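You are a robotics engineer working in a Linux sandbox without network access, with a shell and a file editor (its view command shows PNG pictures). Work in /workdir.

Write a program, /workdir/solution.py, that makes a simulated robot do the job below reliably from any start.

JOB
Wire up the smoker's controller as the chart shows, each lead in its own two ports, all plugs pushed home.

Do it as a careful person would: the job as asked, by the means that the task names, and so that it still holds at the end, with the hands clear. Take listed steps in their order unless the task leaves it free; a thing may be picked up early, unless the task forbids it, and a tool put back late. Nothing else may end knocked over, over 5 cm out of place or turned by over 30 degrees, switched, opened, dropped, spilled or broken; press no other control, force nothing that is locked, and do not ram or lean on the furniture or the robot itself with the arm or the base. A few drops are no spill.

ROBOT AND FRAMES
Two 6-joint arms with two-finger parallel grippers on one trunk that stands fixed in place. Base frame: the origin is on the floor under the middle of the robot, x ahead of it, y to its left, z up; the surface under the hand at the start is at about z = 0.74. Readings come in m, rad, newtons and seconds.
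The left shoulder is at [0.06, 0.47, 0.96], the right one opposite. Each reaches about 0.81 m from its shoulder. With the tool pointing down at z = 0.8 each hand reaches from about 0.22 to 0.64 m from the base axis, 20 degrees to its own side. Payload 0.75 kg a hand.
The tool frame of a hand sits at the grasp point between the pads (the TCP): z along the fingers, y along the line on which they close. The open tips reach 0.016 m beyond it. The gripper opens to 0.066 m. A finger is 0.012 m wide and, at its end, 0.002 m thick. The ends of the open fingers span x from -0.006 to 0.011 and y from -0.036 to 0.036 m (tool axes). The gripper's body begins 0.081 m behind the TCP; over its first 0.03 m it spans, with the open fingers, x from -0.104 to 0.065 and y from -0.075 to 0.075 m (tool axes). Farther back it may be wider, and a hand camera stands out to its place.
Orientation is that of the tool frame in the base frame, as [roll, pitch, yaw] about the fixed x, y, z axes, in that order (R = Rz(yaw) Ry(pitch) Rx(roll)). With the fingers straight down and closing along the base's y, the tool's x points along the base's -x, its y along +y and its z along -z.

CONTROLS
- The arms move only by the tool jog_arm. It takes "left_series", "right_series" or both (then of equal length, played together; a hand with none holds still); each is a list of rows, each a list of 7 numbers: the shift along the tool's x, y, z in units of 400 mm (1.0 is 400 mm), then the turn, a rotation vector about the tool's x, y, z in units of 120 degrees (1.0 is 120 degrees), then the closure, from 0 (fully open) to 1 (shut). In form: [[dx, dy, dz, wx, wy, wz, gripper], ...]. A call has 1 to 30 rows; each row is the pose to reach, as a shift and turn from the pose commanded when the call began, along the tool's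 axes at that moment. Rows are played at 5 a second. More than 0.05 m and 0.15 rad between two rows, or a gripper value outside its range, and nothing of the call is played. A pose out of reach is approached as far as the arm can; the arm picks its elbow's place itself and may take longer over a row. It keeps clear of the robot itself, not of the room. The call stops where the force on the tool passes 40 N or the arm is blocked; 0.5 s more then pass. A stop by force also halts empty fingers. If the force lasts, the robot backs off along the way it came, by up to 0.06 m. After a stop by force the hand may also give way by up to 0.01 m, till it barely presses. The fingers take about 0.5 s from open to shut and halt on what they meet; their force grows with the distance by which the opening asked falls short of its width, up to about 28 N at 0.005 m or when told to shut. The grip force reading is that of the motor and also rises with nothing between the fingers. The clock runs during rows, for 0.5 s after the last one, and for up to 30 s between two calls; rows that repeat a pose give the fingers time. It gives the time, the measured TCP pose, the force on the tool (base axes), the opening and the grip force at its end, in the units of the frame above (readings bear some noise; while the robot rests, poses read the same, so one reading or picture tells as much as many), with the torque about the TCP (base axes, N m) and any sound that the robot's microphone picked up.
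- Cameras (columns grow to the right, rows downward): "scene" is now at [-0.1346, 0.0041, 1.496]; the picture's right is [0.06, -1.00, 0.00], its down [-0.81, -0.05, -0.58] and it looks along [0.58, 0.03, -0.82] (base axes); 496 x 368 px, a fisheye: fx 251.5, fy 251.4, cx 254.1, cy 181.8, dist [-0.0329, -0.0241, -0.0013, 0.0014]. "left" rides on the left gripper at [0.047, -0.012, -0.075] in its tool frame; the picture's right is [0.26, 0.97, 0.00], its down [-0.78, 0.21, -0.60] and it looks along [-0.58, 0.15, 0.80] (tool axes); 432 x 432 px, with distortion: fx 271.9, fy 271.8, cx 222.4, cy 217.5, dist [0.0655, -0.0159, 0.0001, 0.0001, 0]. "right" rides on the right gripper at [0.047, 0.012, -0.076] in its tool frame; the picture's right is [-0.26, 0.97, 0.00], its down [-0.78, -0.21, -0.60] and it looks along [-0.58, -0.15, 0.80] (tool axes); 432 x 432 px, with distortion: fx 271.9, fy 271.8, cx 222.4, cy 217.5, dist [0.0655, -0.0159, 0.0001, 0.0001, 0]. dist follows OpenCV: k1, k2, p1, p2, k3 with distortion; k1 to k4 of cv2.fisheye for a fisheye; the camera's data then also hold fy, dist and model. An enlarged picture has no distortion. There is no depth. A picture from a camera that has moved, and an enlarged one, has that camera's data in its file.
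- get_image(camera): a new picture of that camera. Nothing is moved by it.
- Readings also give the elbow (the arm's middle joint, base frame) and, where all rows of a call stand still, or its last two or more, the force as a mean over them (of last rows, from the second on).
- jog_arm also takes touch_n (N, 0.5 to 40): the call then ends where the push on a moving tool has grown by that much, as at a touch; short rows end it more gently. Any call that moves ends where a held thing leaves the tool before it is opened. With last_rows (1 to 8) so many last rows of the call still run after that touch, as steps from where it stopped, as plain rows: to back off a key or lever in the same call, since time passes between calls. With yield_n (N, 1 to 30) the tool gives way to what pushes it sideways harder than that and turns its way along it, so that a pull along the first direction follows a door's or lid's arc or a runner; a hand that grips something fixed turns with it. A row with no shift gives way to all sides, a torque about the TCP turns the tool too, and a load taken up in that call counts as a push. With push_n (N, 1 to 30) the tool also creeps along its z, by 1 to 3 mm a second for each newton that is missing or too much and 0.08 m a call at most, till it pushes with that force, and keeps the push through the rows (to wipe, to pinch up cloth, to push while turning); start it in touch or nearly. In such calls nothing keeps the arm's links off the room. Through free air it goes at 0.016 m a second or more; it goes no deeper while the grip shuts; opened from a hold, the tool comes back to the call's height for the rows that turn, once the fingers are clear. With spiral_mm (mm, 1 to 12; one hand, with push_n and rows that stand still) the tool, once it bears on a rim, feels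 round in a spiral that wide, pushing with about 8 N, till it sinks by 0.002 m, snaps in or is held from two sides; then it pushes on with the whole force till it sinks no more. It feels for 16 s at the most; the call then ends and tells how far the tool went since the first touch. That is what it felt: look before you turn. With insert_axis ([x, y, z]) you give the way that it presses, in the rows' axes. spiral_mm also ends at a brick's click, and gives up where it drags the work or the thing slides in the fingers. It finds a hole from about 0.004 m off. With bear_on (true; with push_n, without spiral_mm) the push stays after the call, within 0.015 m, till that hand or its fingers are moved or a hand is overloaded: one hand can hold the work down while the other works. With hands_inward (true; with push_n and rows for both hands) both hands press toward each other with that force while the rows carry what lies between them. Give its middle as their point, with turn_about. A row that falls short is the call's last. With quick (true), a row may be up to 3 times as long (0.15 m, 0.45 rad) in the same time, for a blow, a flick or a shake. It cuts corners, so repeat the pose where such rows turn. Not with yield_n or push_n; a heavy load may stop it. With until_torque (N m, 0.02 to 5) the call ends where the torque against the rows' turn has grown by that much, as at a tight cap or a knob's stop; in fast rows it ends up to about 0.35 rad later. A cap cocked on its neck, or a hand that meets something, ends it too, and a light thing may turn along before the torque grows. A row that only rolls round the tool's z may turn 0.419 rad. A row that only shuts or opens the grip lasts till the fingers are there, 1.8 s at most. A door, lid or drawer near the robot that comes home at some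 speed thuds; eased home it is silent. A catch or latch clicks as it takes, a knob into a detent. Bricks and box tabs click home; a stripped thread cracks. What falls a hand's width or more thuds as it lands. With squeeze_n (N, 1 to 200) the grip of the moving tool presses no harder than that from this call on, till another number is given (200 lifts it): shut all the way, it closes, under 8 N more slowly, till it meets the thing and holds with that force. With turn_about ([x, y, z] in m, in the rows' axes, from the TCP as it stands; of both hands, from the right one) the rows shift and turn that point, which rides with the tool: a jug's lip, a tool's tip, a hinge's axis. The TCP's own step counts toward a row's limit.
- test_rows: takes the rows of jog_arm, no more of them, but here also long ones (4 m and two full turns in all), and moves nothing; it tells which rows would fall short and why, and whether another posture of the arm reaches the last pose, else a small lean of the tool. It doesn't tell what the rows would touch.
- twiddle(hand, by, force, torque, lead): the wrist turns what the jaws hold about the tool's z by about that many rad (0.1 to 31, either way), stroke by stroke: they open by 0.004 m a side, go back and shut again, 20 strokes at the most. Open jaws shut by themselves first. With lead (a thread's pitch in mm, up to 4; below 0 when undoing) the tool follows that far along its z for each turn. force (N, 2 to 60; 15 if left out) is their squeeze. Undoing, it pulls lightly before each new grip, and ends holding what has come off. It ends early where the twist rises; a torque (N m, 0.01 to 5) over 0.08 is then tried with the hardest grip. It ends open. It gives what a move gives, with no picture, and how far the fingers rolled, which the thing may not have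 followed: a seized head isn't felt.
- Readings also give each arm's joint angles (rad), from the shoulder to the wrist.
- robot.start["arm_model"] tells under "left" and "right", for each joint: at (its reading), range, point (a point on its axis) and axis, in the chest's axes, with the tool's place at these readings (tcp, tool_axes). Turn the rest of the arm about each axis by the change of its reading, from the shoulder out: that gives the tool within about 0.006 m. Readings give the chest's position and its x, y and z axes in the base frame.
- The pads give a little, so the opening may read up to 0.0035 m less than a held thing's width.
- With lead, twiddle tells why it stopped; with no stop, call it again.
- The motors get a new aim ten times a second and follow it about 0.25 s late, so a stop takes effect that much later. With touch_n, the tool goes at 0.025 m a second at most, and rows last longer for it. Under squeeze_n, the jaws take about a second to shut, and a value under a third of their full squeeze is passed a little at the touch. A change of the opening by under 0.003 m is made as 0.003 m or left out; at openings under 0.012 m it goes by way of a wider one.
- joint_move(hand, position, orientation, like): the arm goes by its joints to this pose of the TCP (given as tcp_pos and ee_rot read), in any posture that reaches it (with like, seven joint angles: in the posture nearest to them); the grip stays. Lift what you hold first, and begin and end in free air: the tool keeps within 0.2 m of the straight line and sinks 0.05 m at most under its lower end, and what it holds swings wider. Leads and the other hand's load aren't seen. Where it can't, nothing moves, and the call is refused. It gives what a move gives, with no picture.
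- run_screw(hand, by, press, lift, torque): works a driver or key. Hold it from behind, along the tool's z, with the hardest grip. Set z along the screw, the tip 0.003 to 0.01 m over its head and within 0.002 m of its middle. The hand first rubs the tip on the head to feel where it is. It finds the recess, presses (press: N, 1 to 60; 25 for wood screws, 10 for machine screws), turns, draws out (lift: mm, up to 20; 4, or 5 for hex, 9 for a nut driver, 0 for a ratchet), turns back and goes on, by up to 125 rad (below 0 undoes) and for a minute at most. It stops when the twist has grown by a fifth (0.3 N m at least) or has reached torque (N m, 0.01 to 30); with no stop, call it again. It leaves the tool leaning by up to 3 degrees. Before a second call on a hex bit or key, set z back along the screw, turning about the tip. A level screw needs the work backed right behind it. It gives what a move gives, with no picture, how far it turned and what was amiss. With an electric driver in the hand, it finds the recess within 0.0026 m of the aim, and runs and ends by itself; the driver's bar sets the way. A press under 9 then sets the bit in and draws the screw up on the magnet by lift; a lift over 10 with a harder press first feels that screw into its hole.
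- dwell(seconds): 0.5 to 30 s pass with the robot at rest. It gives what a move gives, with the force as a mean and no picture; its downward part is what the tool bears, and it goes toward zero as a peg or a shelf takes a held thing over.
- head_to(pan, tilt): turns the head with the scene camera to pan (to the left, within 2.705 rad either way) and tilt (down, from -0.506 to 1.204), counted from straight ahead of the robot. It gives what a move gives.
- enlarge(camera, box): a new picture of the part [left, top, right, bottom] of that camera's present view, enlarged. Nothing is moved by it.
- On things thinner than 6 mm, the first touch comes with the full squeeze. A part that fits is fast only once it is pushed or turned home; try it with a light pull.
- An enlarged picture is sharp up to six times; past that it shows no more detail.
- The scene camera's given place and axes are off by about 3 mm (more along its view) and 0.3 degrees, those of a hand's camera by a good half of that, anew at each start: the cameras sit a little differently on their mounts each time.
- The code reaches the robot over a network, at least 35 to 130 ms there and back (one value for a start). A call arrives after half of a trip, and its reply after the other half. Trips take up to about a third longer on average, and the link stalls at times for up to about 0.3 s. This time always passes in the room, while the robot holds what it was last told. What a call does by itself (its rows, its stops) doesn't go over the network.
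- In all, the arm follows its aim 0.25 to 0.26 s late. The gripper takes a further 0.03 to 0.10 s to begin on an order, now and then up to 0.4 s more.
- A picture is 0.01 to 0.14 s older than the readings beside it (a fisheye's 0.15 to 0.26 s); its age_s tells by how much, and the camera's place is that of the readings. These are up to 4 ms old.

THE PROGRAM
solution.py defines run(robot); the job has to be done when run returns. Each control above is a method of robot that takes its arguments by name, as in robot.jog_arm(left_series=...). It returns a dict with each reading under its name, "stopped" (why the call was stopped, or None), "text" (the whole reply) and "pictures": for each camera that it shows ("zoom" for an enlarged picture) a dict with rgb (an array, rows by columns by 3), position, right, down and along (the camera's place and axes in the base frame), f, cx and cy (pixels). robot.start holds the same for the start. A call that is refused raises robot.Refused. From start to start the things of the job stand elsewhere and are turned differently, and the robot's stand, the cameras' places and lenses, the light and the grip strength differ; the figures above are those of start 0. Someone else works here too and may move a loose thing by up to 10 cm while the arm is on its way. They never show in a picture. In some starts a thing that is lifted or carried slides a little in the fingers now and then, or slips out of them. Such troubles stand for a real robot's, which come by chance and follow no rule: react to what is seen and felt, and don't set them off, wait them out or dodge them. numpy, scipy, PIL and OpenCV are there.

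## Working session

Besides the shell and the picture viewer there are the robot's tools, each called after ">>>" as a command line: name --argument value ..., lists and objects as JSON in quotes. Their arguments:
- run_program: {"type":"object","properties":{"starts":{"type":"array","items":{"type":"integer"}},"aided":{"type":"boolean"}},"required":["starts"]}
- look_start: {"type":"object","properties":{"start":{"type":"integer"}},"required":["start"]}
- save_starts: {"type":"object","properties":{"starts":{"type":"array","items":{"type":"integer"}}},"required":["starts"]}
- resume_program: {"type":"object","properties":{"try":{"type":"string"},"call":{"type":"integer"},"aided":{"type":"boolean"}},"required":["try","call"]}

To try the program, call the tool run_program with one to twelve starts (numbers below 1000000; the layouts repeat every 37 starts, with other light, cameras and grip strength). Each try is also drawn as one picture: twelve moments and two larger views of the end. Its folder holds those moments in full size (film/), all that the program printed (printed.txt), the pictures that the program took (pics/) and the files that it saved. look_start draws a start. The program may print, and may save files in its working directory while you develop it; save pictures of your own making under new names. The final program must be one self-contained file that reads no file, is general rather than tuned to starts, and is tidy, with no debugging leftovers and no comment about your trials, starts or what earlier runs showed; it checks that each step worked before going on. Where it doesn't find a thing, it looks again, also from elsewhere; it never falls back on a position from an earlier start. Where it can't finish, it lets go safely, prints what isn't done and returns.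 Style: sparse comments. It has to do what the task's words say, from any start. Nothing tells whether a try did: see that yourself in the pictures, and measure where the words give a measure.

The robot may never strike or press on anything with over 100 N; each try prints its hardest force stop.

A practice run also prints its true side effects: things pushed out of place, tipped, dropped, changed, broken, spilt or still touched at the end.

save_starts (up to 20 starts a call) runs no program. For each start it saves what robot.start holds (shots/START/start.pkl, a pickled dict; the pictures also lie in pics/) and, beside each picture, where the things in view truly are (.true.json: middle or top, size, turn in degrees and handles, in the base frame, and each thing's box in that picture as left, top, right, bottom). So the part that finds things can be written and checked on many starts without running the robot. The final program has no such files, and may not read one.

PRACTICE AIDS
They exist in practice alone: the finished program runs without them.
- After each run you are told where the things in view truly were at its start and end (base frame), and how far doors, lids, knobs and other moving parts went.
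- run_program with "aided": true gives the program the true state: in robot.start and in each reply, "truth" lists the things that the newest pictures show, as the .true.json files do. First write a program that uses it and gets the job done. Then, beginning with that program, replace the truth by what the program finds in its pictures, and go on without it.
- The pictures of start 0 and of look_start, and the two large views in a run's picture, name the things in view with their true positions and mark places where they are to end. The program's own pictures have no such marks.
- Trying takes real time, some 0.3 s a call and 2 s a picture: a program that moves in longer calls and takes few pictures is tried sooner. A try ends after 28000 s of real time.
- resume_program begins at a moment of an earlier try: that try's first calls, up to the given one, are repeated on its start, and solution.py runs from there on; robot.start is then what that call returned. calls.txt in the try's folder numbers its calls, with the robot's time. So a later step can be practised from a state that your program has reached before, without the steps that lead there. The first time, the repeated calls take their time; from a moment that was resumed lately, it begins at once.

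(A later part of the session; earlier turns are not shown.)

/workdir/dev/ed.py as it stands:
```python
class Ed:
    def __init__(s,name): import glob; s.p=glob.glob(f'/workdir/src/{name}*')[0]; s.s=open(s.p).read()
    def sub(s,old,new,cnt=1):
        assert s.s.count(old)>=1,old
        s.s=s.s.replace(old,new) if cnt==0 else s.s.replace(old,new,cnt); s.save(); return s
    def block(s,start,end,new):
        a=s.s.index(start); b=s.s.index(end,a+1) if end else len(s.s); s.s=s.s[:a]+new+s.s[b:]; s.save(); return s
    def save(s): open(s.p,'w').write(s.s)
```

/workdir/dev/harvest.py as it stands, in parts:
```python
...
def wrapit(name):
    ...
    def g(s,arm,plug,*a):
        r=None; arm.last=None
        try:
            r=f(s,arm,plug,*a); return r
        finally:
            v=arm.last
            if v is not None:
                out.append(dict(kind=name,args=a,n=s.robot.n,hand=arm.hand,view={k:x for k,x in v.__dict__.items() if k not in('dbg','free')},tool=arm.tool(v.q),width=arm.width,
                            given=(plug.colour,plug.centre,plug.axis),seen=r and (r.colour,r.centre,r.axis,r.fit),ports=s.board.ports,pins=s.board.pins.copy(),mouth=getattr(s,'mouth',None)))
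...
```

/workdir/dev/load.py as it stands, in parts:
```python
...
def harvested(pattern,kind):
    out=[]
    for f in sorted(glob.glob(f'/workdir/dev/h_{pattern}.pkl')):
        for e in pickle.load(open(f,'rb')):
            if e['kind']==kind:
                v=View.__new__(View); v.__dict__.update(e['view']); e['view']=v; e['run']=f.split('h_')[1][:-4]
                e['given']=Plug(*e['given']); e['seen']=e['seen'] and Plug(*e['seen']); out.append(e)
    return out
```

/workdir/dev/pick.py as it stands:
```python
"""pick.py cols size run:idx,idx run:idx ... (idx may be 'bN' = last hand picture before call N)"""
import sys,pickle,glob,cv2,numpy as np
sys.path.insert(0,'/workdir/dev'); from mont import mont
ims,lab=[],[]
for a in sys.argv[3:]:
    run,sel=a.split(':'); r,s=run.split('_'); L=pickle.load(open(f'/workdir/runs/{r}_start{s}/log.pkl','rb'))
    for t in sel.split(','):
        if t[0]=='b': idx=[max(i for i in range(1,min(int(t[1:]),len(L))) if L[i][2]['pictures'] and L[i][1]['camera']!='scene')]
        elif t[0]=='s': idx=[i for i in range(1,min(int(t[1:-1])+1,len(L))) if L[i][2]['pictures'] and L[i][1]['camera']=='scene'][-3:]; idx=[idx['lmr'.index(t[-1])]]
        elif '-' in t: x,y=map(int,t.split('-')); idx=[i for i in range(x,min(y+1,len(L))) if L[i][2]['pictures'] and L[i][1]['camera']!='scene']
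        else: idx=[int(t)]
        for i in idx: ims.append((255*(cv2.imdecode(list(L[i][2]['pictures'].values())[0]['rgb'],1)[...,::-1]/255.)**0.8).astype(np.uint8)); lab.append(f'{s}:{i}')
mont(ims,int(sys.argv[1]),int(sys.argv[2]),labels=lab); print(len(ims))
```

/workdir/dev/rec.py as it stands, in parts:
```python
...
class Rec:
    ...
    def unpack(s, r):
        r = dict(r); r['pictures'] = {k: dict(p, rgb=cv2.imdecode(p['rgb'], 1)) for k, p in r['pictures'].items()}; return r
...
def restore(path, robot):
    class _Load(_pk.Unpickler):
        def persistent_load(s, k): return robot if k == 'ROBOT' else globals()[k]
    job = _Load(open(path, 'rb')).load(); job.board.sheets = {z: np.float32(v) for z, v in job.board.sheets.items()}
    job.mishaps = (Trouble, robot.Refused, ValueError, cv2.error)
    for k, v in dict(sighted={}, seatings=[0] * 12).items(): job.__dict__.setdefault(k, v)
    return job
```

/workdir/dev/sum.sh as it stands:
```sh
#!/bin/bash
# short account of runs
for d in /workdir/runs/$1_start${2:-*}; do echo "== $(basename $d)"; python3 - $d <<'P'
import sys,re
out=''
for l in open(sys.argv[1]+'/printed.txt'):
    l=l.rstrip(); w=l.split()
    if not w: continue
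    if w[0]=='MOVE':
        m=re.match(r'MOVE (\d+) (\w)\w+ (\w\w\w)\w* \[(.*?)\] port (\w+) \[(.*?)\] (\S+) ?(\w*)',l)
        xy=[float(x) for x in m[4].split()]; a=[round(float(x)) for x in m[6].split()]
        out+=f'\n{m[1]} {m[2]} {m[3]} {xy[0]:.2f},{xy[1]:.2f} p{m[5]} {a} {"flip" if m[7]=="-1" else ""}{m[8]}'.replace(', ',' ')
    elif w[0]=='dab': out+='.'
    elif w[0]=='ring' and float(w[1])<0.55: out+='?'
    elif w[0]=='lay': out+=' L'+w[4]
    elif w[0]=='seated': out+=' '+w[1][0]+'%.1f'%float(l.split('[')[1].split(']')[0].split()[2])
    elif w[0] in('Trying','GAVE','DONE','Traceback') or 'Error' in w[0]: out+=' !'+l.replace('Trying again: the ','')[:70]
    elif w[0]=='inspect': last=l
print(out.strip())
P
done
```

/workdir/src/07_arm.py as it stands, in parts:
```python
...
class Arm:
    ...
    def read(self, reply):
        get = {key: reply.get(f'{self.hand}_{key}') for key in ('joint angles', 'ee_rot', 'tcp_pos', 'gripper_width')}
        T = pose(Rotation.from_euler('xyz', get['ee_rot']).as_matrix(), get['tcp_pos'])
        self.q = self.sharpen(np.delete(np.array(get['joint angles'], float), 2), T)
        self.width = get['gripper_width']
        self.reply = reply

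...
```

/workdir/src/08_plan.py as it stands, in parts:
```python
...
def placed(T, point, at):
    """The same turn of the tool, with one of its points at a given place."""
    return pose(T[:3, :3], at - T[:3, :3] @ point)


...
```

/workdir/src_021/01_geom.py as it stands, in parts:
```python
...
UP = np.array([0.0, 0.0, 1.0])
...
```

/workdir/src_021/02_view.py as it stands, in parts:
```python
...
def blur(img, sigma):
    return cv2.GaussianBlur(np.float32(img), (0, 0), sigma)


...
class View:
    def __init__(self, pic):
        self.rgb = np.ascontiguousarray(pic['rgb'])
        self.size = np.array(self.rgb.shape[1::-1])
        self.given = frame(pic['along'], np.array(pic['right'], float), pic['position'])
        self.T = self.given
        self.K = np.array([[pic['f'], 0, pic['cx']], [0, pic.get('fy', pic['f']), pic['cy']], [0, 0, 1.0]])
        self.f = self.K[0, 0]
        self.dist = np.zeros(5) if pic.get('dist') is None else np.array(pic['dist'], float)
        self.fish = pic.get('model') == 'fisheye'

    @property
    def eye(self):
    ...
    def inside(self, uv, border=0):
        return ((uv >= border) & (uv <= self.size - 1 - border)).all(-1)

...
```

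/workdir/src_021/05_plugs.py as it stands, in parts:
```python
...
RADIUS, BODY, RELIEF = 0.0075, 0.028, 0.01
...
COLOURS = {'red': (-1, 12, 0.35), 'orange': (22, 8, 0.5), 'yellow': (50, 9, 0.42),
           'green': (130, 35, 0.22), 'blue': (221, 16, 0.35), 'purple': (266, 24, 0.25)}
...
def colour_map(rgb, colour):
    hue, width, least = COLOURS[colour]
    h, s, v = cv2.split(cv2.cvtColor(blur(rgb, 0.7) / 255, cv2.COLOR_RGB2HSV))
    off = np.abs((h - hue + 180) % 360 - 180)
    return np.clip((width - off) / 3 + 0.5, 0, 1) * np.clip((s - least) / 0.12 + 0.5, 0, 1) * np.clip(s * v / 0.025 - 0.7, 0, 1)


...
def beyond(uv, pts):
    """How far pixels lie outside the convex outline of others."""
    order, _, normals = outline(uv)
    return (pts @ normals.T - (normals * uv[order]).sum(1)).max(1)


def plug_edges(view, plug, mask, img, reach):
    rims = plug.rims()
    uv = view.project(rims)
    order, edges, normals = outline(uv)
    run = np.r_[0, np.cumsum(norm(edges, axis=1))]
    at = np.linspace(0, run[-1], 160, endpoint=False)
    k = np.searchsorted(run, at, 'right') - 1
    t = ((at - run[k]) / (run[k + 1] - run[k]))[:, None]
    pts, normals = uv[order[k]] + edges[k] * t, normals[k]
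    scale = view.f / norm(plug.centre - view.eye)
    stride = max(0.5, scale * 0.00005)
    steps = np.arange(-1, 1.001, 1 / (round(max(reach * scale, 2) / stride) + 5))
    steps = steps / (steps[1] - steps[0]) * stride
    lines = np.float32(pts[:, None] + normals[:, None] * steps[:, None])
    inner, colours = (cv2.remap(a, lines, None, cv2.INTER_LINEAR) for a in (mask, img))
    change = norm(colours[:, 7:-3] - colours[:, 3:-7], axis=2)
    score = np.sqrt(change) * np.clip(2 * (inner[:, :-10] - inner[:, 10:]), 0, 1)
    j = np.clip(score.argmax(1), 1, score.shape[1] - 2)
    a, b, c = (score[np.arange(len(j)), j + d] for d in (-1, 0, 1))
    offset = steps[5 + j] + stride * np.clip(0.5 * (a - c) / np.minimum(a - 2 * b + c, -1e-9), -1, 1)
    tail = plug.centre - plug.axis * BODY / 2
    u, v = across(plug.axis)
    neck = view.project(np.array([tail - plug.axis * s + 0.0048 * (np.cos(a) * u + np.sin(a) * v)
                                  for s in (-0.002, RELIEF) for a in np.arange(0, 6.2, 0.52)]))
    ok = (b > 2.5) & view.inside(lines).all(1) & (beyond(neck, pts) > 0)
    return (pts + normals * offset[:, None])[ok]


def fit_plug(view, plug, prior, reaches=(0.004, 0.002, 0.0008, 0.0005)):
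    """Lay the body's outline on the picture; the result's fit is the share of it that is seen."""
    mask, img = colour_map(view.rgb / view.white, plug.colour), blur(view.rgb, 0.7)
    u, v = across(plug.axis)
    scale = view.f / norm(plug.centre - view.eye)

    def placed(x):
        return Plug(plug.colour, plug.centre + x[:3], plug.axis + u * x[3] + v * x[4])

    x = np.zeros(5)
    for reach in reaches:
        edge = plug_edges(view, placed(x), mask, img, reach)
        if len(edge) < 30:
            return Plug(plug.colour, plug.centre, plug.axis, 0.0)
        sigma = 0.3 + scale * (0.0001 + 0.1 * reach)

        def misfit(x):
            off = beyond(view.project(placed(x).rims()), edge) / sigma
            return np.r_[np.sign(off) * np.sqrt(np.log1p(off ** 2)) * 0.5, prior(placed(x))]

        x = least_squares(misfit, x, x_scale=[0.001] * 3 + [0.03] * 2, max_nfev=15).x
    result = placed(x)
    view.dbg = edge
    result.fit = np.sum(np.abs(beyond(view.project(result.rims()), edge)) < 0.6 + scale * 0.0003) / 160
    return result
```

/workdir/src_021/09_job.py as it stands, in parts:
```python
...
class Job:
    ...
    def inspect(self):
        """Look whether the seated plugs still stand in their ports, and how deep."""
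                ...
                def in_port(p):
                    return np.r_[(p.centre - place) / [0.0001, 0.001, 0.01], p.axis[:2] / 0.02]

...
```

```bash
cd /workdir; cat /tmp/h1.txt; cat > dev/t.py <<'E'
exec(open('/workdir/dev/ed.py').read())
e=Ed('05')
e.sub("def plug_edges(view, plug, mask, img, reach):\n","def plug_edges(view, plug, mask, rivals, img, reach):\n    \"\"\"The body's edges near its outline, but for those against other leads, which may lie in front of it.\"\"\"\n")
e.sub("inner, colours = (cv2.remap(a, lines, None, cv2.INTER_LINEAR) for a in (mask, img))","inner, outer, colours = (cv2.remap(a, lines, None, cv2.INTER_LINEAR) for a in (mask, rivals, img))")
e.sub("    ok = (b > 2.5) & view.inside(lines).all(1) & (beyond(neck, pts) > 0)\n","    ok = (b > 2.5) & view.inside(lines).all(1) & (beyond(neck, pts) > 0) & (outer[np.arange(len(j)), j + 10] < 0.5)\n")
e.sub("    mask, img = colour_map(view.rgb / view.white, plug.colour), blur(view.rgb, 0.7)\n",
"""    view.masks = view.masks or {colour: colour_map(view.rgb / view.white, colour) for colour in COLOURS}
    mask, img = view.masks[plug.colour], blur(view.rgb, 0.7)
    rivals = np.max([other for colour, other in view.masks.items() if colour != plug.colour], 0)
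""")
e.sub("plug_edges(view, placed(x), mask, img, reach)","plug_edges(view, placed(x), mask, rivals, img, reach)")
e=Ed('02')
e.sub("        self.fish = pic.get('model') == 'fisheye'\n","        self.fish = pic.get('model') == 'fisheye'\n        self.masks = None\n")
E
python3 dev/t.py; sed -i "s/v.__dict__.update(e\['view'\]);/v.__dict__.update(e['view']); v.masks=None;/" dev/load.py; sed -i "s/not in('dbg','free')/not in('dbg','free','masks')/" dev/harvest.py; time python3 dev/ev.py standing '020_*'; cat /tmp/h1.txt
```

```text
020_0 132 pur 9 [ 0.7  0.1 -4.7] 0.74 -> [ 0.7  0.1 -0.4] 0.69
020_0 165 red 0 [-0.6 -0.4  6. ] 0.79 -> [-0.4 -0.3  6. ] 0.58
020_0 207 red 7 [-0.4  0.2 -4.3] 0.76 -> [-0.2  0.4  0.1] 0.61
020_0 244 ora 6 [-1.9 -0.5  2.4] 0.88 -> [-2.1 -0.6  2.4] 0.74
020_0 314 ora 6 [-2.1 -0.1  2.1] 0.88 -> [-2.4 -0.1  2.1] 0.71
020_0 350 yel 8 [ 0.1  0.1 -5.7] 0.73 -> [-0.2  0.1  0.2] 0.64
020_0 361 yel 8 [-0.8  0.6  2.8] 0.73 -> [-0.8  0.6  2.8] 0.70
020_0 363 yel 8 [-0.1  0.5  2.3] 0.71 -> [-0.2  0.5  2.3] 0.70
020_0 365 yel 8 [-0.3  0.7  2.2] 0.71 -> [-0.3  0.7  2.2] 0.71
020_0 382 yel 8 [-0.7  1.3  8.8] 0.59 -> [-0.3  1.4 10.8] 0.82
020_0 384 yel 8 [ 0.3  0.8 10. ] 0.88 -> [ 0.2  0.8 10. ] 0.83
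020_0 386 yel 8 [ 0.6  0.7 10. ] 0.89 -> [ 0.6  0.7 10. ] 0.82
020_0 409 yel 8 [-0.3  0.  -5.1] 0.69 -> [-0.4  0.1 -0.5] 0.61
020_0 499 yel 8 [0.2 0.3 5.7] 0.82 -> [0.2 0.3 5.7] 0.79
020_0 501 yel 8 [0.7 0.2 5.9] 0.79 -> [0.8 0.2 5.9] 0.76
020_0 503 yel 8 [1.2 0.  5.7] 0.81 -> [1.3 0.  5.6] 0.78
020_0 525 yel 8 [ 0.4  0.2 -6. ] 0.69 -> [ 0.3  0.2 -0.1] 0.63
020_0 734 gre 11 [ 0.4 -0.  -3.9] 0.72 -> [ 0.1 -0.  -0.2] 0.67
020_11 91 red 0 [-1.8 -1.3  5.2] 0.89 -> [-1.7 -1.3  5.2] 0.74
020_11 102 red 0 [-1.1 -0.6  2.1] 0.86 -> [-0.6 -0.3  1.9] 0.67
020_11 113 red 0 [-1.  -0.6  1.8] 0.82 -> [-0.9 -0.6  1.7] 0.75
020_11 115 red 0 [-1.  -0.5  1.8] 0.81 -> [-1.  -0.5  1.8] 0.73
020_2 201 pur 9 [-1.6  0.2 -2.1] 0.74 -> [-1.7  0.2  0.6] 0.61
020_2 235 gre 4 [ 1.  -1.7 -1.7] 0.84 -> [ 0.  -0.2 -0.9] 0.71
020_2 388 yel 8 [-0.6 -0.1 -1.6] 0.76 -> [-0.9 -0.  -0.3] 0.54
020_2 502 yel TROUBLE the yellow plug is not seen in its port
020_5 410 yel 8 [-1.7  0.3 -3.4] 0.74 -> [-1.8  0.3  0.3] 0.71
020_5 566 ora 6 [-2.   0.   4.8] 0.87 -> [-2.1  0.   4.8] 0.76
020_5 578 ora 6 [-2.6  0.   5.1] 0.88 -> [-2.6  0.1  5.1] 0.76
020_5 580 ora 6 [-2.4  0.2  4.9] 0.88 -> [-2.5  0.2  5. ] 0.77
020_5 582 ora 6 [-2.3  0.1  4.7] 0.86 -> [-1.8  0.1  4.4] 0.76
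020_5 615 ora 6 [-2.4 -0.6  2.8] 0.88 -> [-2.  -0.5  2.6] 0.74
020_5 626 ora 6 [-2.2 -0.7  2.5] 0.88 -> [-2.3 -0.7  2.5] 0.78
020_5 628 ora 6 [-2.4 -1.   2.8] 0.89 -> [-2.5 -1.   2.8] 0.79
020_5 630 ora 6 [-2.7 -0.9  2.7] 0.89 -> [-2.5 -0.9  2.6] 0.78
020_7 316 ora 6 [ 0.4  0.1 -4.7] 0.72 -> [ 0.   0.1 -0.1] 0.71
020_7 578 pur 9 [-1.8  0.3 -3.1] 0.69 -> [-2.   0.4  0.6] 0.62
020_7 702 gre 11 [-0.4  0.2  5.1] 0.87 -> [-0.6  0.2  5.2] 0.77
020_9 305 yel 8 [ 0.1 -0.  -4.3] 0.76 -> [-0.  -0.   0.2] 0.72
020_9 456 ora 6 [-0.1  0.3 -3.1] 0.76 -> [-0.4  0.2  0.5] 0.62
real	0m29.567s
user	0m28.744s
sys	0m0.528s
```

```bash
cd /workdir; cat > dev/insp.py <<'E'
"""re-run inspect on every recorded state"""
exec(open('/workdir/dev/load.py').read())
import collections,re,io,contextlib
class Seq:
    Refused=KeyError
    def enlarge(s,**k):
        while not (s.L[s.i][0]=='enlarge' and s.L[s.i][1]['camera']=='scene'): s.i+=1
        s.i+=1; return Rec.unpack(s,s.L[s.i-1][2])
for d in sorted(glob.glob('/workdir/runs/'+sys.argv[1])):
    L=pickle.load(open(d+'/log.pkl','rb')); S=collections.defaultdict(list); r=Seq(); r.L=L
    for n in sorted(int(f.split('_')[-1][:-4]) for f in glob.glob(d+'/state_*')):
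        job=restore(f'{d}/state_{n}.pkl',r); r.i=n+1; b=io.StringIO()
        with contextlib.redirect_stdout(b): job.inspect()
        for p,f,h in re.findall(r'(\d+):([\d.]+)/(-?[\d.]+)',b.getvalue()): S[int(p)].append((float(f),float(h)))
    print(d[14:],flush=True)
    for p,v in sorted(S.items()):
        h=[x[1] for x in v]
        if max(h)>0.9 or min(h)<-1.5 or min(x[0] for x in v)<0.4: print('  ',p,' '.join(f'{a*100:.0f}/{b}' for a,b in v))
E
time python3 dev/insp.py '021_*'; cat /tmp/h1.txt
```

```text
021_start1
   0 72/-0.0 58/2.0 59/2.1 57/2.5 58/2.0 56/2.1 59/2.0 59/2.0
   1 86/-0.3 86/-0.3 0/0.0
   3 60/2.4 59/-1.6 59/-0.9
   6 86/0.1 85/0.1 85/0.1 0/0.0
   7 83/2.4 68/2.3 68/2.3 69/2.3 68/2.3 66/2.3 68/2.3
   8 86/-0.4 87/-0.2 87/-0.2 86/-0.2 87/-0.2 0/0.0 80/-0.2 80/-0.3 80/-0.2 79/-0.2 81/-0.2 80/-0.3
021_start10
   3 81/-0.7 81/-0.7 76/1.0 79/0.9 78/1.1
021_start3
   0 79/0.3 66/0.9 68/0.9 68/1.0 71/1.0 71/1.0 56/1.0 60/1.0 57/1.0 72/1.0 72/1.0
   2 80/1.3 79/1.1 78/1.1 77/1.0 67/0.9
021_start4
   5 78/0.1 74/0.5 72/1.3 77/0.5 51/0.7 70/0.7 72/0.7 71/0.7 72/0.7 72/0.7 71/0.7 71/0.7 72/0.7
021_start6
   0 68/3.8 79/0.1 81/0.2 66/0.2 81/0.2 81/0.3 76/0.6 75/0.6 75/0.6 76/0.6 76/0.6 75/0.6 74/0.7 76/0.6
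   1 79/0.3 66/-0.1 66/-0.1 52/2.3 65/-0.1 63/0.3 28/3.8 0/0.0 69/1.3 70/0.7 67/0.7 69/0.8 69/0.7 69/0.7 70/0.7 69/0.7
   2 71/0.5 78/0.5 79/0.6 79/0.6 79/0.6 64/1.1 58/0.6 57/0.6 56/0.6 58/2.9 58/0.6
   7 87/0.5 87/0.4 87/0.4 86/0.4 86/1.0 86/1.0 86/0.9 79/0.8 79/0.8 79/0.7 79/0.7 79/0.8
021_start8
Trying again: the yellow plug has slipped out.
Trying again: the left arm stopped in row 4 (left hand): the arm was blocked; the commanded pose is now the measured one.
The yellow plug has come out of its port.
Leaving another way: the left arm stopped in row 11 (left hand): the force on the tool passed its limit at 40 N (the readings are from after the stop); the commanded pose is now the measured one.
The orange plug has come out of its port.
The orange plug has come out of its port.
Trying again: the yellow plug is not in plain view where it was.
Trying again: the yellow plug is not in plain view where it was.
Trying again: the yellow plug is not in plain view where it was.
Trying again: the yellow plug is not in plain view where it was.
Trying again: the yellow plug is not in plain view where it was.
end SystemExit('end of replay')
110 687 103.52783107757568
real	1m33.830s
user	1m32.328s
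sys	0m0.385s
```

```bash
cd /workdir; cat > dev/t.py <<'E'
exec(open('/workdir/dev/ed.py').read())
e=Ed('09')
e.sub("return np.r_[(p.centre - place) / [0.0001, 0.001, 0.01], p.axis[:2] / 0.02]","return np.r_[(p.face - place + UP * BODY / 2) / [0.0001, 0.0005, 0.01], p.axis[:2] / 0.1]")
E
python3 dev/t.py; python3 dev/insp.py '021_*'; cat /tmp/h1.txt | grep -v yellow
```

```text
021_start1
   0 70/-0.1 79/1.1 79/1.2 79/1.3 79/1.0 79/1.2 80/1.0 80/1.1
   1 85/-0.0 85/0.0 0/0.0
   3 62/2.6 58/-2.2 60/-1.0
   5 76/-0.4 77/-0.6 78/-1.6 79/-1.6 77/-1.6 79/-1.6 79/-1.5 78/-0.6 78/-1.5 79/-1.5 80/-1.5 80/-1.6 77/-1.6 79/-1.5 79/-1.5 78/-1.5 78/-1.5 79/-1.5
   6 86/0.1 85/0.0 85/0.0 0/0.0
   7 84/2.2 69/2.0 69/2.0 69/2.0 69/2.1 68/2.0 69/2.1
   8 86/-0.2 87/-0.1 87/-0.1 86/-0.1 87/-0.2 0/0.0 81/-0.3 81/-0.3 81/-0.3 81/-0.3 81/-0.3 81/-0.3
021_start10
   10 81/-1.8
021_start3
   4 82/-0.5 68/-0.6 69/-0.7 69/-0.6 68/-0.6 68/-0.6 68/-0.6 68/-4.5 69/-2.3 69/-2.2 69/-2.0 69/-4.5 69/-2.2 68/-4.4 69/-4.4
021_start4
021_start6
   0 71/2.9 79/0.3 81/0.3 66/0.2 80/0.2 80/0.3 77/0.4 77/0.4 76/0.4 76/0.4 76/0.4 76/0.4 76/0.5 76/0.4
   1 78/-0.2 69/-1.1 68/-1.0 52/1.6 66/-1.1 63/0.1 37/-1.7 0/0.0 71/0.7 71/0.0 68/0.2 70/0.4 69/0.2 70/0.2 70/0.2 70/0.2
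   2 71/0.2 76/0.2 80/0.4 80/0.3 78/0.3 66/0.7 58/-0.2 58/1.4 60/2.5 58/-0.2 58/-0.1
   10 84/-1.2 84/-1.3 83/-1.4 85/-1.5 84/-1.2 84/-1.5 82/-1.2 80/-1.1 84/-1.5 81/-1.3 84/-1.5 85/-1.4 83/-1.4 77/-1.6 82/-1.5 81/-1.5 81/-1.2
021_start8
   10 80/-1.4 80/-1.6 82/-1.6 69/-1.3 80/-1.3 81/-1.4 80/-1.5
Trying again: the left arm stopped in row 4 (left hand): the arm was blocked; the commanded pose is now the measured one.
Leaving another way: the left arm stopped in row 11 (left hand): the force on the tool passed its limit at 40 N (the readings are from after the stop); the commanded pose is now the measured one.
The orange plug has come out of its port.
The orange plug has come out of its port.
end SystemExit('end of replay')
110 687 103.52783107757568
The orange plug has come out of its port.
126 737 110.42631363868713
```

```bash
cd /workdir; cat > dev/t.py <<'E'
exec(open('/workdir/dev/ed.py').read())
e=Ed('09')
e.sub("return np.r_[(p.face - place + UP * BODY / 2) / [0.0001, 0.0005, 0.01], p.axis[:2] / 0.1]","return np.r_[(p.centre - place) / [0.0001, 0.001, 0.01], p.axis[:2] / 0.02]")
E
python3 dev/t.py; python3 dev/ev.py standing '021_*'; python3 dev/ev.py in_hand '021_*'; python3 dev/ev.py sight '021_*'; ls dev/h_*
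```

```text
021_1 317 yel 3 [-0.5  0.5  2.6] 0.89 -> [-0.3  0.5  2.7] 0.77
021_1 327 yel 3 [-0.2  0.5  2.8] 0.86 -> [-0.2  0.5  2.8] 0.76
021_1 329 yel 3 [-0.2  0.4  2.4] 0.88 -> [-0.1  0.4  2.4] 0.79
021_1 331 yel 3 [-0.4  0.4  2.9] 0.89 -> [-0.4  0.4  2.9] 0.79
021_1 352 yel 3 [-0.6  0.   4.1] 0.68 -> [-0.6  0.1  0.4] 0.66
021_1 397 yel 3 [-0.3 -0.4  5.9] 0.61 -> [-0.5 -0.3 -0.5] 0.63
021_6 248 red 0 [-0.4 -0.9  2.3] 0.75 -> [-0.4 -0.9  2.3] 0.69
021_6 259 red 0 [-1.4 -1.   3.2] 0.71 -> [-0.8 -0.9  2.9] 0.66
021_6 261 red 0 [-1.  -1.1  2.8] 0.74 -> [-0.9 -1.1  2.7] 0.64
021_6 263 red 0 [-1.1 -1.   2.8] 0.76 -> [-1.1 -1.   2.8] 0.65
021_6 512 ora 1 [-5.8 -5.4  3.4] 0.63 -> [-5.9 -5.4  1.6] 0.58
021_1 375 yel [ 3.5  0.  11.8] t40 0.00 | [ 6.2  0.3 12. ] t34 0.68 -> [ 6.   0.1 13.1] t30 0.68
021_1 376 yel [ 6.2  0.3 12. ] t34 0.00 | [ 6.2  0.3 11.9] t33 0.68 -> [ 6.1  0.2 12.6] t31 0.62
021_6 270 red [ 3.5  0.  11.8] t40 0.00 | [ 4.3  0.  11.3] t34 0.68 -> [ 4.1  0.1 11.6] t37 0.57
021_6 428 ora [ 3.5  0.  11.8] t40 0.00 | [ 5.6  0.9 10.5] t41 0.67 -> [ 5.7  0.8 10.3] t39 0.56
021_6 431 ora [ 5.6  0.9 10.5] t41 0.00 | [ 5.4  0.  11. ] t35 0.62 -> [ 6.3 -0.8  7.5] t39 0.49
021_6 436 ora [ 5.4  0.  11. ] t35 0.00 | [ 5.1  0.2 11.9] t38 0.62 -> [ 4.9  0.2 12.6] t35 0.42
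021_6 477 ora [ 5.1  0.1 11. ] t36 0.00 | [ 5.3  0.  10.6] t35 0.62 -> [ 5.3  0.1 11. ] t34 0.52
021_6 484 ora [ 5.3  0.  10.6] t35 0.00 | [6.7 0.3 6.5] t32 0.53 -> [6.7 0.1 5.5] t38 0.44
021_6 501 ora [ 5.3  0.5 11.2] t32 0.00 | [ 5.1  0.6 11.3] t35 0.56 -> [ 4.8  0.7 11.8] t37 0.51
021_6 504 ora [ 5.1  0.6 11.3] t35 0.00 | [8.  0.1 2.7] t32 0.64 -> [8.1 0.1 2.6] t29 0.56
021_6 534 ora [ 3.6  0.2 12.6] t40 0.00 | [ 3.8  0.1 12.1] t42 0.71 -> [ 3.6  0.2 12.7] t40 0.49
021_1 275 yel 0.386,-0.112,0.7537 h151 i-25 -> 0.386,-0.112,0.7537 h151 i-25
021_1 277 yel 0.386,-0.112,0.7534 h151 i-25 -> 0.386,-0.112,0.7534 h151 i-25
021_1 279 yel 0.386,-0.112,0.7531 h151 i-25 -> 0.386,-0.112,0.7531 h151 i-25
021_1 633 yel TROUBLE the yellow plug is not in plain view where it was
021_1 644 yel TROUBLE the yellow plug is not in plain view where it was
021_1 655 yel TROUBLE the yellow plug is not in plain view where it was
021_1 666 yel TROUBLE the yellow plug is not in plain view where it was
021_1 677 yel TROUBLE the yellow plug is not in plain view where it was
021_10 100 ora 0.364,0.202,0.7512 h-178 i-20 -> 0.364,0.202,0.7513 h-178 i-20
021_10 102 ora 0.364,0.202,0.7519 h-178 i-21 -> 0.364,0.202,0.7519 h-178 i-22
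021_10 104 ora 0.365,0.202,0.7521 h-178 i-22 -> 0.365,0.202,0.7522 h-178 i-22
021_6 178 ora 0.280,0.250,0.7494 h-163 i-10 -> 0.280,0.250,0.7492 h-163 i-9
021_6 180 ora 0.280,0.249,0.7491 h-163 i-10 -> 0.280,0.249,0.7490 h-163 i-9
021_6 299 red 0.322,0.168,0.7519 h156 i-28 -> 0.322,0.168,0.7519 h156 i-28
021_6 301 red 0.322,0.168,0.7527 h155 i-35 -> 0.322,0.168,0.7525 h155 i-34
021_6 303 red 0.322,0.168,0.7538 h155 i-34 -> 0.322,0.168,0.7537 h155 i-33
021_6 369 pur 0.385,0.261,0.7527 h139 i-29 -> 0.385,0.261,0.7527 h139 i-29
021_6 371 pur 0.385,0.259,0.7532 h137 i-29 -> 0.386,0.259,0.7530 h137 i-28
021_6 373 pur 0.385,0.260,0.7534 h137 i-30 -> 0.385,0.260,0.7534 h137 i-30
021_6 523 ora 0.323,0.242,0.7507 h65 i-15 -> 0.323,0.242,0.7508 h65 i-15
021_6 525 ora 0.323,0.242,0.7513 h65 i-17 -> 0.323,0.242,0.7513 h65 i-17
021_6 527 ora 0.323,0.242,0.7514 h65 i-16 -> 0.323,0.242,0.7514 h65 i-16
dev/h_020_0.pkl
dev/h_020_11.pkl
dev/h_020_2.pkl
dev/h_020_5.pkl
dev/h_020_7.pkl
dev/h_020_9.pkl
dev/h_021_1.pkl
dev/h_021_10.pkl
dev/h_021_6.pkl
```

```bash
cd /workdir; dev/sum.sh 021 6; sed -n '/MOVE 413 /,/MOVE 52[0-9] /p' runs/021_start6/printed.txt | grep -v '^$' | cut -c1-150 | head -120; python3 dev/pick.py 5 360 021_6:s413l,416-445,474-520
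```

```text
== 021_start6
63 r blu 0.30,-0.14 p5 [40 0 -20 40]  L0.17. T-0.0
98 r blu 0.29,-0.59 p10 [40 0 0 0] . T-0.6
135 r ora 0.35,-0.39 p1 [32 0 40 -10]  L0.17. T-0.1
173 l ora 0.28,0.25 p6 [32 0 0 0] . T-0.3
209 l red 0.30,-0.01 p0 [40 0 -50 10]  L0.17????. T2.3
256 l red 0.46,0.22 p0 [40 0 -50 10] UNPLUG L0.17. T0.0
296 l red 0.33,0.17 p7 [24 -30 -10 0] . T-0.1
330 l pur 0.27,0.40 p2 [40 0 20 -40]  L0.17. T0.3
366 l pur 0.39,0.26 pNone [0 15 0 0] 
390 l pur 0.40,-0.00 pNone [20 15 0 0] 
413 l ora 0.47,-0.00 p1 [40 0 40 -20] UNPLUG L0.17. T1.9
452 l ora 0.46,0.14 p1 [40 0 40 -20] UNPLUG L0.17... T-0.4
520 l ora 0.33,0.25 p6 [40 0 0 0] . T-0.4
554 l pur 0.29,0.03 p9 [24 0 -40 0] . T-0.4
590 l yel 0.36,0.25 p8 [32 0 -20 40]  L0.17. T-0.5
627 r yel 0.33,-0.27 p3 [32 30 0 0] . T0.1
667 r gre 0.25,-0.37 p4 [40 -30 -40 20]  L0.17. T-0.1
705 r gre 0.26,-0.39 p11 [32 0 0 0] . T-0.5 !DONE
MOVE 413 left orange [ 0.4712 -0.0045] port 1 [ 40.  0. 40. -20.] 1 UNPLUG
 stands 0.8625 [-0.4688 -0.4132 1.5239]
 stands 0.8187 [-0.4868 -0.4519 1.3943]
 stands 0.8125 [-0.5526 -0.3384 1.3462]
 pull 8 [-0.6309 -0.0915 1.3213] [ 2.9 -7.5 -16.1] 0.0137 
 pull 12 [-0.2 -0.6 2.1] [ 0.1 -4.7 -18.8] 0.0137 
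 pull 16 [ 6.2 -9.1 38.7] [ 3.6 -9.2 -10.2] 0.0138 pop
 in hand 7 0.6687 [ 5.6 0.9 10.5] [-2.6 40.7] 0.0138
 lay None 45 20 0.17 17 13
 in hand 1 0.6188 [ 5.4 0. 11. ] [ 0.5 34.9] 0.0137
 ring 0.7236 [ 4.6 4. -4.4]
 ring 0.555 [-0.9649 -0.4415 -0.0856]
 in hand 1 0.6188 [ 5.1 0.2 11.9] [ 0.6 38. ] 0.0137
 dab [0. 0.] [ 0.9379 -0.4423 0.1153]
  push 7 [-0.8 -0.7 6.7] [-3.8 6.7 12.2] 
  push 11 [-0.9 -0.9 5.5] [-4.3 6.4 20.9] 
  push 15 [-1.193 -0.8812 1.4546] [ 3.8 -5.7 22.2] snap
 stands 0.5 [-1.8412 -1.0802 1.9457]
 seated True [-1.8412 -1.0802 1.9457] [-0.0023 -0.0054 -1.  ]
MARK 446 t 676
inspect 0:0.76/0.6 2:0.79/0.6 1:0.69/1.3 10:0.82/-0.8 7:0.86/1.0 5:0.81/-0.4
survey ora0:0.313/0.194/72/0.94 yel2:0.356/0.249/96/0.94,0.357/-0.084/-96/0.93 gre0:0.247/-0.369/-84/0.94 pur2:0.280/0.034/-162/0.90
MOVE 452 left orange [0.4578 0.143 ] port 1 [ 40.  0. 40. -20.] 1 UNPLUG
 stands 0.775 [-0.8719 -0.4481 1.4629]
 stands 0.7812 [-0.3567 -0.5042 1.3321]
 stands 0.7937 [ 0.0799 -0.3484 0.9267]
 pull 8 [ 0.132 -0.1927 0.0178] [ -0.8  0.8 -17.8] 0.0137 
 pull 12 [ 0.1247 -0.7002 0.8355] [ -3.1  1.1 -20. ] 0.0137 
 pull 16 [ 0.2 -0.8 2.2] [ -4.5 -0.7 -24.4] 0.0137 
 pull 20 [ 11.2 -11.  42.1] [-0.9 1.4 -6.7] 0.0137 pop
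 in hand 7 0.65 [ 5.3 -0.1 10.6] [ 0.8 34.5] 0.0137
 lay None 45 0 0.17 17 13
 in hand 1 0.675 [ 5.1 0.1 11. ] [ 1. 36.3] 0.0137
 ring 0.6213 [-5.2 -3.8 3.4]
 ring 0.5597 [-6.5 -7.7 4.2]
 in hand 1 0.625 [ 5.3 0. 10.6] [ 0.2 35.4] 0.0137
 dab [0. 0.] [ 0.9 -1.6 -2.6]
  push 7 [ 0.3 -1.8 4.5] [-0.3 -1.2 14.7] 
  push 11 [ 0.3 -1.8 4.6] [-7.9 12.6 23.7] 
  push 15 [ 0.4 -1.7 4.5] [-3.7 5. 27.6] 
 in hand 7 0.5312 [6.7 0.3 6.5] [-2.1 32.4] 0.0137
 dab [0. 0.] [ 0.0327 -0.3772 -1.4625]
  push 7 [-0.6 0.4 5.6] [ 3.3 -6. 12.5] 
  push 11 [-0.6 0.5 5.6] [ 1. -1.8 21. ] 
  push 15 [-0.5 0.5 5.6] [ 0.4 -1.2 25.9] 
 in hand 7 0.5875 [ 5.3 0.5 11.2] [-3.3 32.1] 0.0137
  push 12 [ 0.2 -0.9 4.3] [ 5.2 -9. 18.7] 
  push 16 [ 0.3 -0.9 4.2] [ 2.8 -6.1 27.1] 
  push 20 [ 0.4 -0.8 4.3] [-3.  4.9 31.7] 
  push 24 [ 0.4 -0.8 4.4] [-4.7 8.9 38. ] 
 in hand 4 0.5625 [ 5.1 0.6 11.3] [-2.8 34.8] 0.0137
 ring 0.6223 [-13.9 -15.3  8.3]
 in hand 7 0.6375 [8. 0.1 2.7] [-1.8 31.6] 0.0137
 dab [0. 0.] [-0.2 1.1 -3.6]
  push 7 [-0.6 -0.6 2.5] [ 4.5 -5.9 12.1] 
  push 11 [-0.7 -0.2 -2.6] [ 3.8 -5.4 17.2] snap
 stands 0.6312 [ 0.0382 0.3578 -0.3881]
 seated True [ 0.0382 0.3578 -0.3881] [ 0.0069 0.0138 -0.9999]
MARK 514 t 761
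inspect 0:0.75/0.6 2:0.79/0.6 1:0.70/0.7 10:0.85/-0.8 7:0.86/1.0 5:0.81/-0.4
survey ora0:0.326/0.246/72/0.94 yel2:0.356/0.249/96/0.94,0.357/-0.084/-96/0.93 gre0:0.247/-0.369/-84/0.94 pur0:0.281/0.031/-162/0.90
options ora:-8.3 yel:8.4 gre:3.7 pur:-7.7
MOVE 520 left orange [0.3261 0.246 ] port 6 [40. 0. 0. 0.] 1 
18
```

View /workdir/pics/m.png

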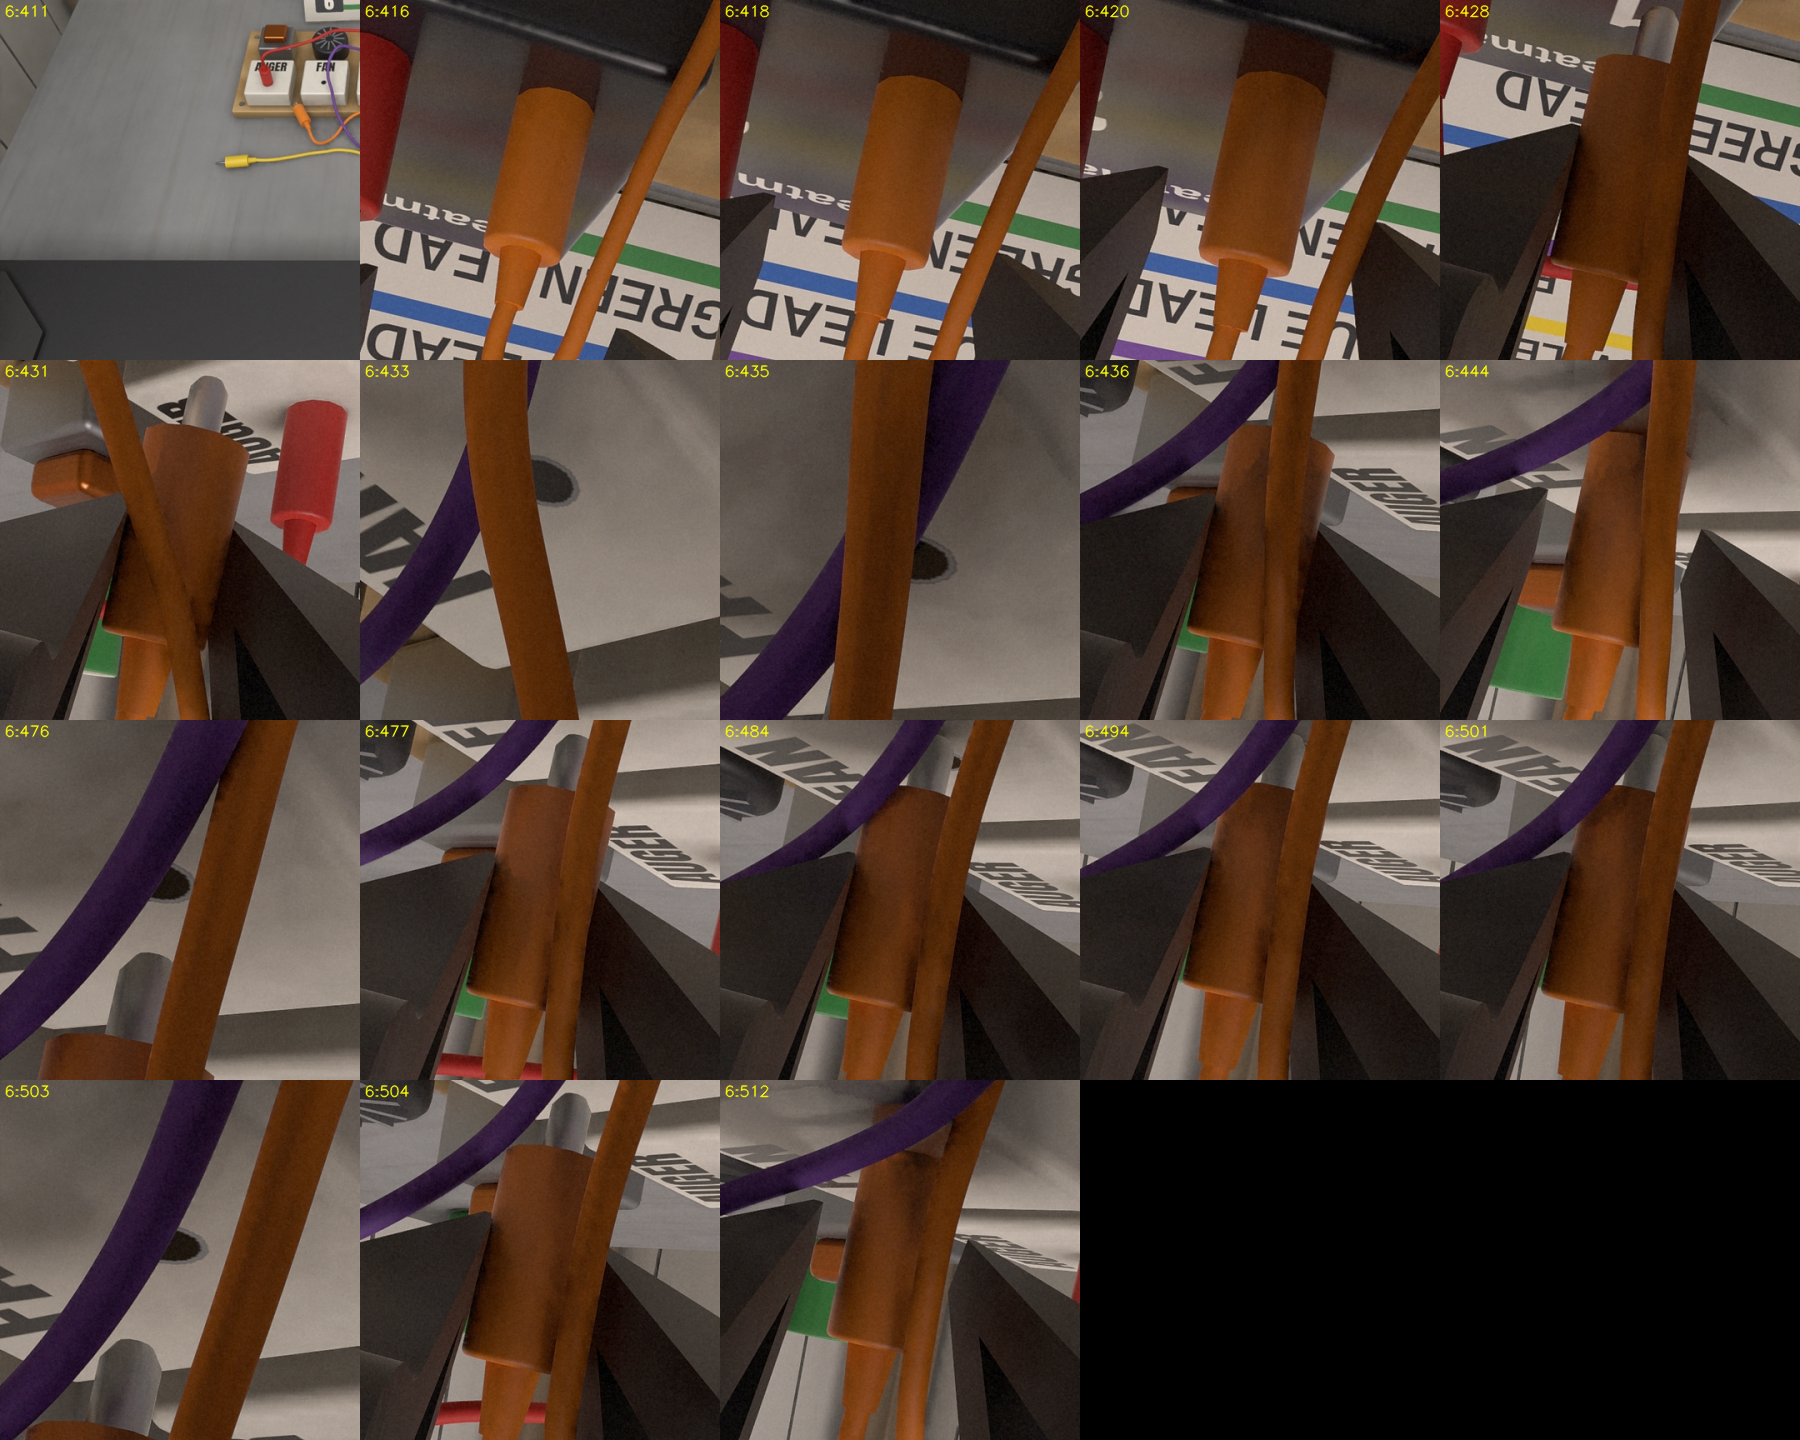

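```bash
cd /workdir; python3 - <<'E'
import pickle,numpy as np,glob,re
L=pickle.load(open('runs/021_start6/log.pkl','rb'))
for i in range(358,412):
    e=L[i]
    if e[0]=='jog_arm':
        h='left' if 'left_series' in e[1] else 'right'
        r=e[2]; print(i,h,len(e[1][h+'_series']),np.round(r[h+'_tcp_pos'],3),r[h+'_force'],r[h+'_gripper_width'],r['stopped'],r.get('heard'))
R=[]
for f in glob.glob('runs/02[01]_*/printed.txt'):
    for l in open(f):
        if l.startswith(' ring'): R.append([float(x) for x in re.findall(r'-?\d+\.?\d*',l)])
R=np.array(R)
for a,b in ((.55,.65),(.65,.75),(.75,.8),(.8,.85),(.85,.9),(.9,1)):
    m=(R[:,0]>a)&(R[:,0]<=b); print(a,b,m.sum(),np.round(np.sqrt((R[m,1:]**2).mean(0)),1),np.abs(R[m,1:]).max(0))
E
sed -n '/MOVE 366 /,/MOVE 413 /p' runs/021_start6/printed.txt | grep -v '^$' | cut -c1-200; python3 dev/pick.py 3 600 021_6:361,362,385,386,408,409
```

```text
359 left 5 [0.404 0.062 0.851] [6.6, -14.5, -6.6] 0.0237 None None
360 left 20 [0.298 0.536 1.043] [11.7, 2.3, 3.8] 0.0237 None None
367 left 11 [0.388 0.266 0.839] [-10.0, 6.5, 2.7] 0.0237 None None
368 left 3 [0.388 0.264 0.838] [-9.5, 6.7, 1.2] 0.0396 None None
370 left 13 [0.386 0.259 0.798] [2.4, -0.9, 4.3] 0.0367 None None
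372 left 3 [0.387 0.262 0.778] [1.9, -0.3, 4.4] 0.0367 None None
374 left 4 [0.391 0.263 0.768] [2.4, -1.5, 2.9] 0.0367 None None
375 left 1 [0.388 0.261 0.768] [-0.1, 0.5, 3.9] 0.0365 None None
376 left 4 [0.387 0.26  0.767] [2.6, -0.5, 1.5] 0.0137 None None
377 left 4 [0.371 0.261 0.817] [10.7, -4.5, -8.2] 0.0137 None None
379 left 30 [0.291 0.029 0.801] [-8.6, 16.3, 2.1] 0.0137 None None
380 left 7 [ 0.283 -0.023  0.794] [-4.7, 26.3, 3.0] 0.0137 None None
381 left 6 [ 0.272 -0.029  0.759] [7.1, 10.7, 8.4] 0.0137 None None
382 left 3 [ 0.252 -0.039  0.758] [2.0, -5.0, 7.2] 0.0295 None None
383 left 7 [ 0.234 -0.046  0.822] [-1.9, 2.4, -7.4] 0.0296 None None
384 left 29 [0.296 0.535 1.04 ] [-0.2, -0.8, 5.8] 0.0296 None None
391 left 20 [0.395 0.01  0.839] [-13.3, 15.0, 2.2] 0.0296 None None
392 left 3 [0.396 0.007 0.84 ] [-13.3, 14.9, 0.9] 0.0396 None None
394 left 4 [0.399 0.009 0.789] [2.7, -4.1, 5.2] 0.0267 None None
396 left 1 [0.401 0.012 0.769] [-14.3, 17.0, 4.4] 0.0267 None None
398 left 1 [0.399 0.012 0.768] [-4.6, 6.3, 5.1] 0.0267 None None
399 left 4 [0.399 0.011 0.758] [-10.9, 12.7, 6.3] 0.0265 None None
400 left 4 [0.4   0.01  0.757] [-11.8, 14.8, 5.6] 0.0137 None None
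401 left 4 [0.383 0.009 0.802] [14.1, -16.5, -6.9] 0.0137 None None
403 left 13 [0.236 0.034 0.808] [2.5, -2.9, 3.7] 0.0137 None pop
404 left 6 [0.235 0.034 0.767] [1.9, -1.1, 5.0] 0.0137 None None
405 left 3 [0.234 0.034 0.766] [0.6, -1.8, 3.7] 0.0296 None None
406 left 6 [0.255 0.038 0.83 ] [-1.5, 2.0, -7.8] 0.0296 None None
407 left 24 [0.298 0.537 1.04 ] [0.3, 0.5, 4.3] 0.0296 None None
0.55 0.65 7 [6.2 6.6 3.8] [13.9 15.3  8.3]
0.65 0.75 3 [13.   2.4  8. ] [22.   4.  13.2]
MOVE 366 left purple [0.3891 0.264 ] port None [ 0. 15. 0. 0.] 1 
 sight 3 0.8875 [0.3849 0.2607 0.7527] [-0.6608 0.5783 -0.4784]
 sight 3 0.8313 [0.3854 0.259 0.7532] [-0.6433 0.5935 -0.4836]
 sight 2 0.6875 [0.3847 0.2597 0.7534] [-0.6373 0.5895 -0.4963]
 down [ 0. -15.] 0.0372 [-1.4361 -0.5939 -0.755 ] [-0.1 0.5 3.9]
 in hand 5 0.6625 [ 2.5 -0.  9.2] [-0.3 3.1] 0.0137
 set down 0.803 [ 0.263 -0.0445 0.7475] [-0.8635 -0.5043 -0.  ]
MARK 384 t 584
inspect 1:0.30/-1.5 0:0.81/0.2 2:0.78/0.5 10:0.81/-0.7 6:0.86/-0.1 7:0.87/0.4 5:0.81/-0.4
survey yel0:0.356/0.248/96/0.94,0.357/-0.084/-96/0.93 gre0:0.247/-0.369/-84/0.94 pur1:0.401/-0.002/-108/0.94
options yel:3.2 gre:3.7 pur:-3.3
MOVE 390 left purple [ 0.4011 -0.002 ] port None [20. 15. 0. 0.] 1 
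 sight 2 0.7812 [ 0.4006 -0.0021 0.7474] [-0.304 -0.9524 0.023 ]
 sight 2 0.775 [ 0.4003 -0.0022 0.7476] [-0.3229 -0.9459 -0.0314]
 sight 2 0.8313 [ 0.4  -0.0022 0.7472] [-0.326 -0.9449 -0.0296]
 down [20. 15.] 0.0262 [-0.5975 -0.9646 -0.1725] [-10.9 12.7  6.3]
 in hand 7 0.5437 [ 2.8 1.4 15.9] [-0.1 19.6] 0.0137
 set down 0.5084 [0.2284 0.0275 0.7475] [-0.9845 -0.1755 -0.  ]
MARK 407 t 619
The orange plug has come out of its port.
inspect 1:0.00/0.0 0:0.81/0.3 2:0.79/0.6 10:0.86/-0.9 6:0.86/-0.2 7:0.86/0.4 5:0.81/-0.4
survey ora2:0.434/0.176/30/0.93 yel1:0.356/0.248/96/0.94,0.357/-0.084/-96/0.93 gre0:0.247/-0.369/-84/0.94 pur0:0.299/0.049/-162/0.92
options ora:-8.5 yel:5.7 gre:3.7 pur:-7.2
MOVE 413 left orange [ 0.4712 -0.0045] port 1 [ 40.  0. 40. -20.] 1 UNPLUG
6<stdin>:14: RuntimeWarning: Mean of empty slice.
numpy/_core/_methods.py:136: RuntimeWarning: invalid value encountered in divide
  ret = um.true_divide(
Traceback (most recent call last):
  File "<stdin>", line 14, in <module>
ValueError: zero-size array to reduction operation maximum which has no identity
```

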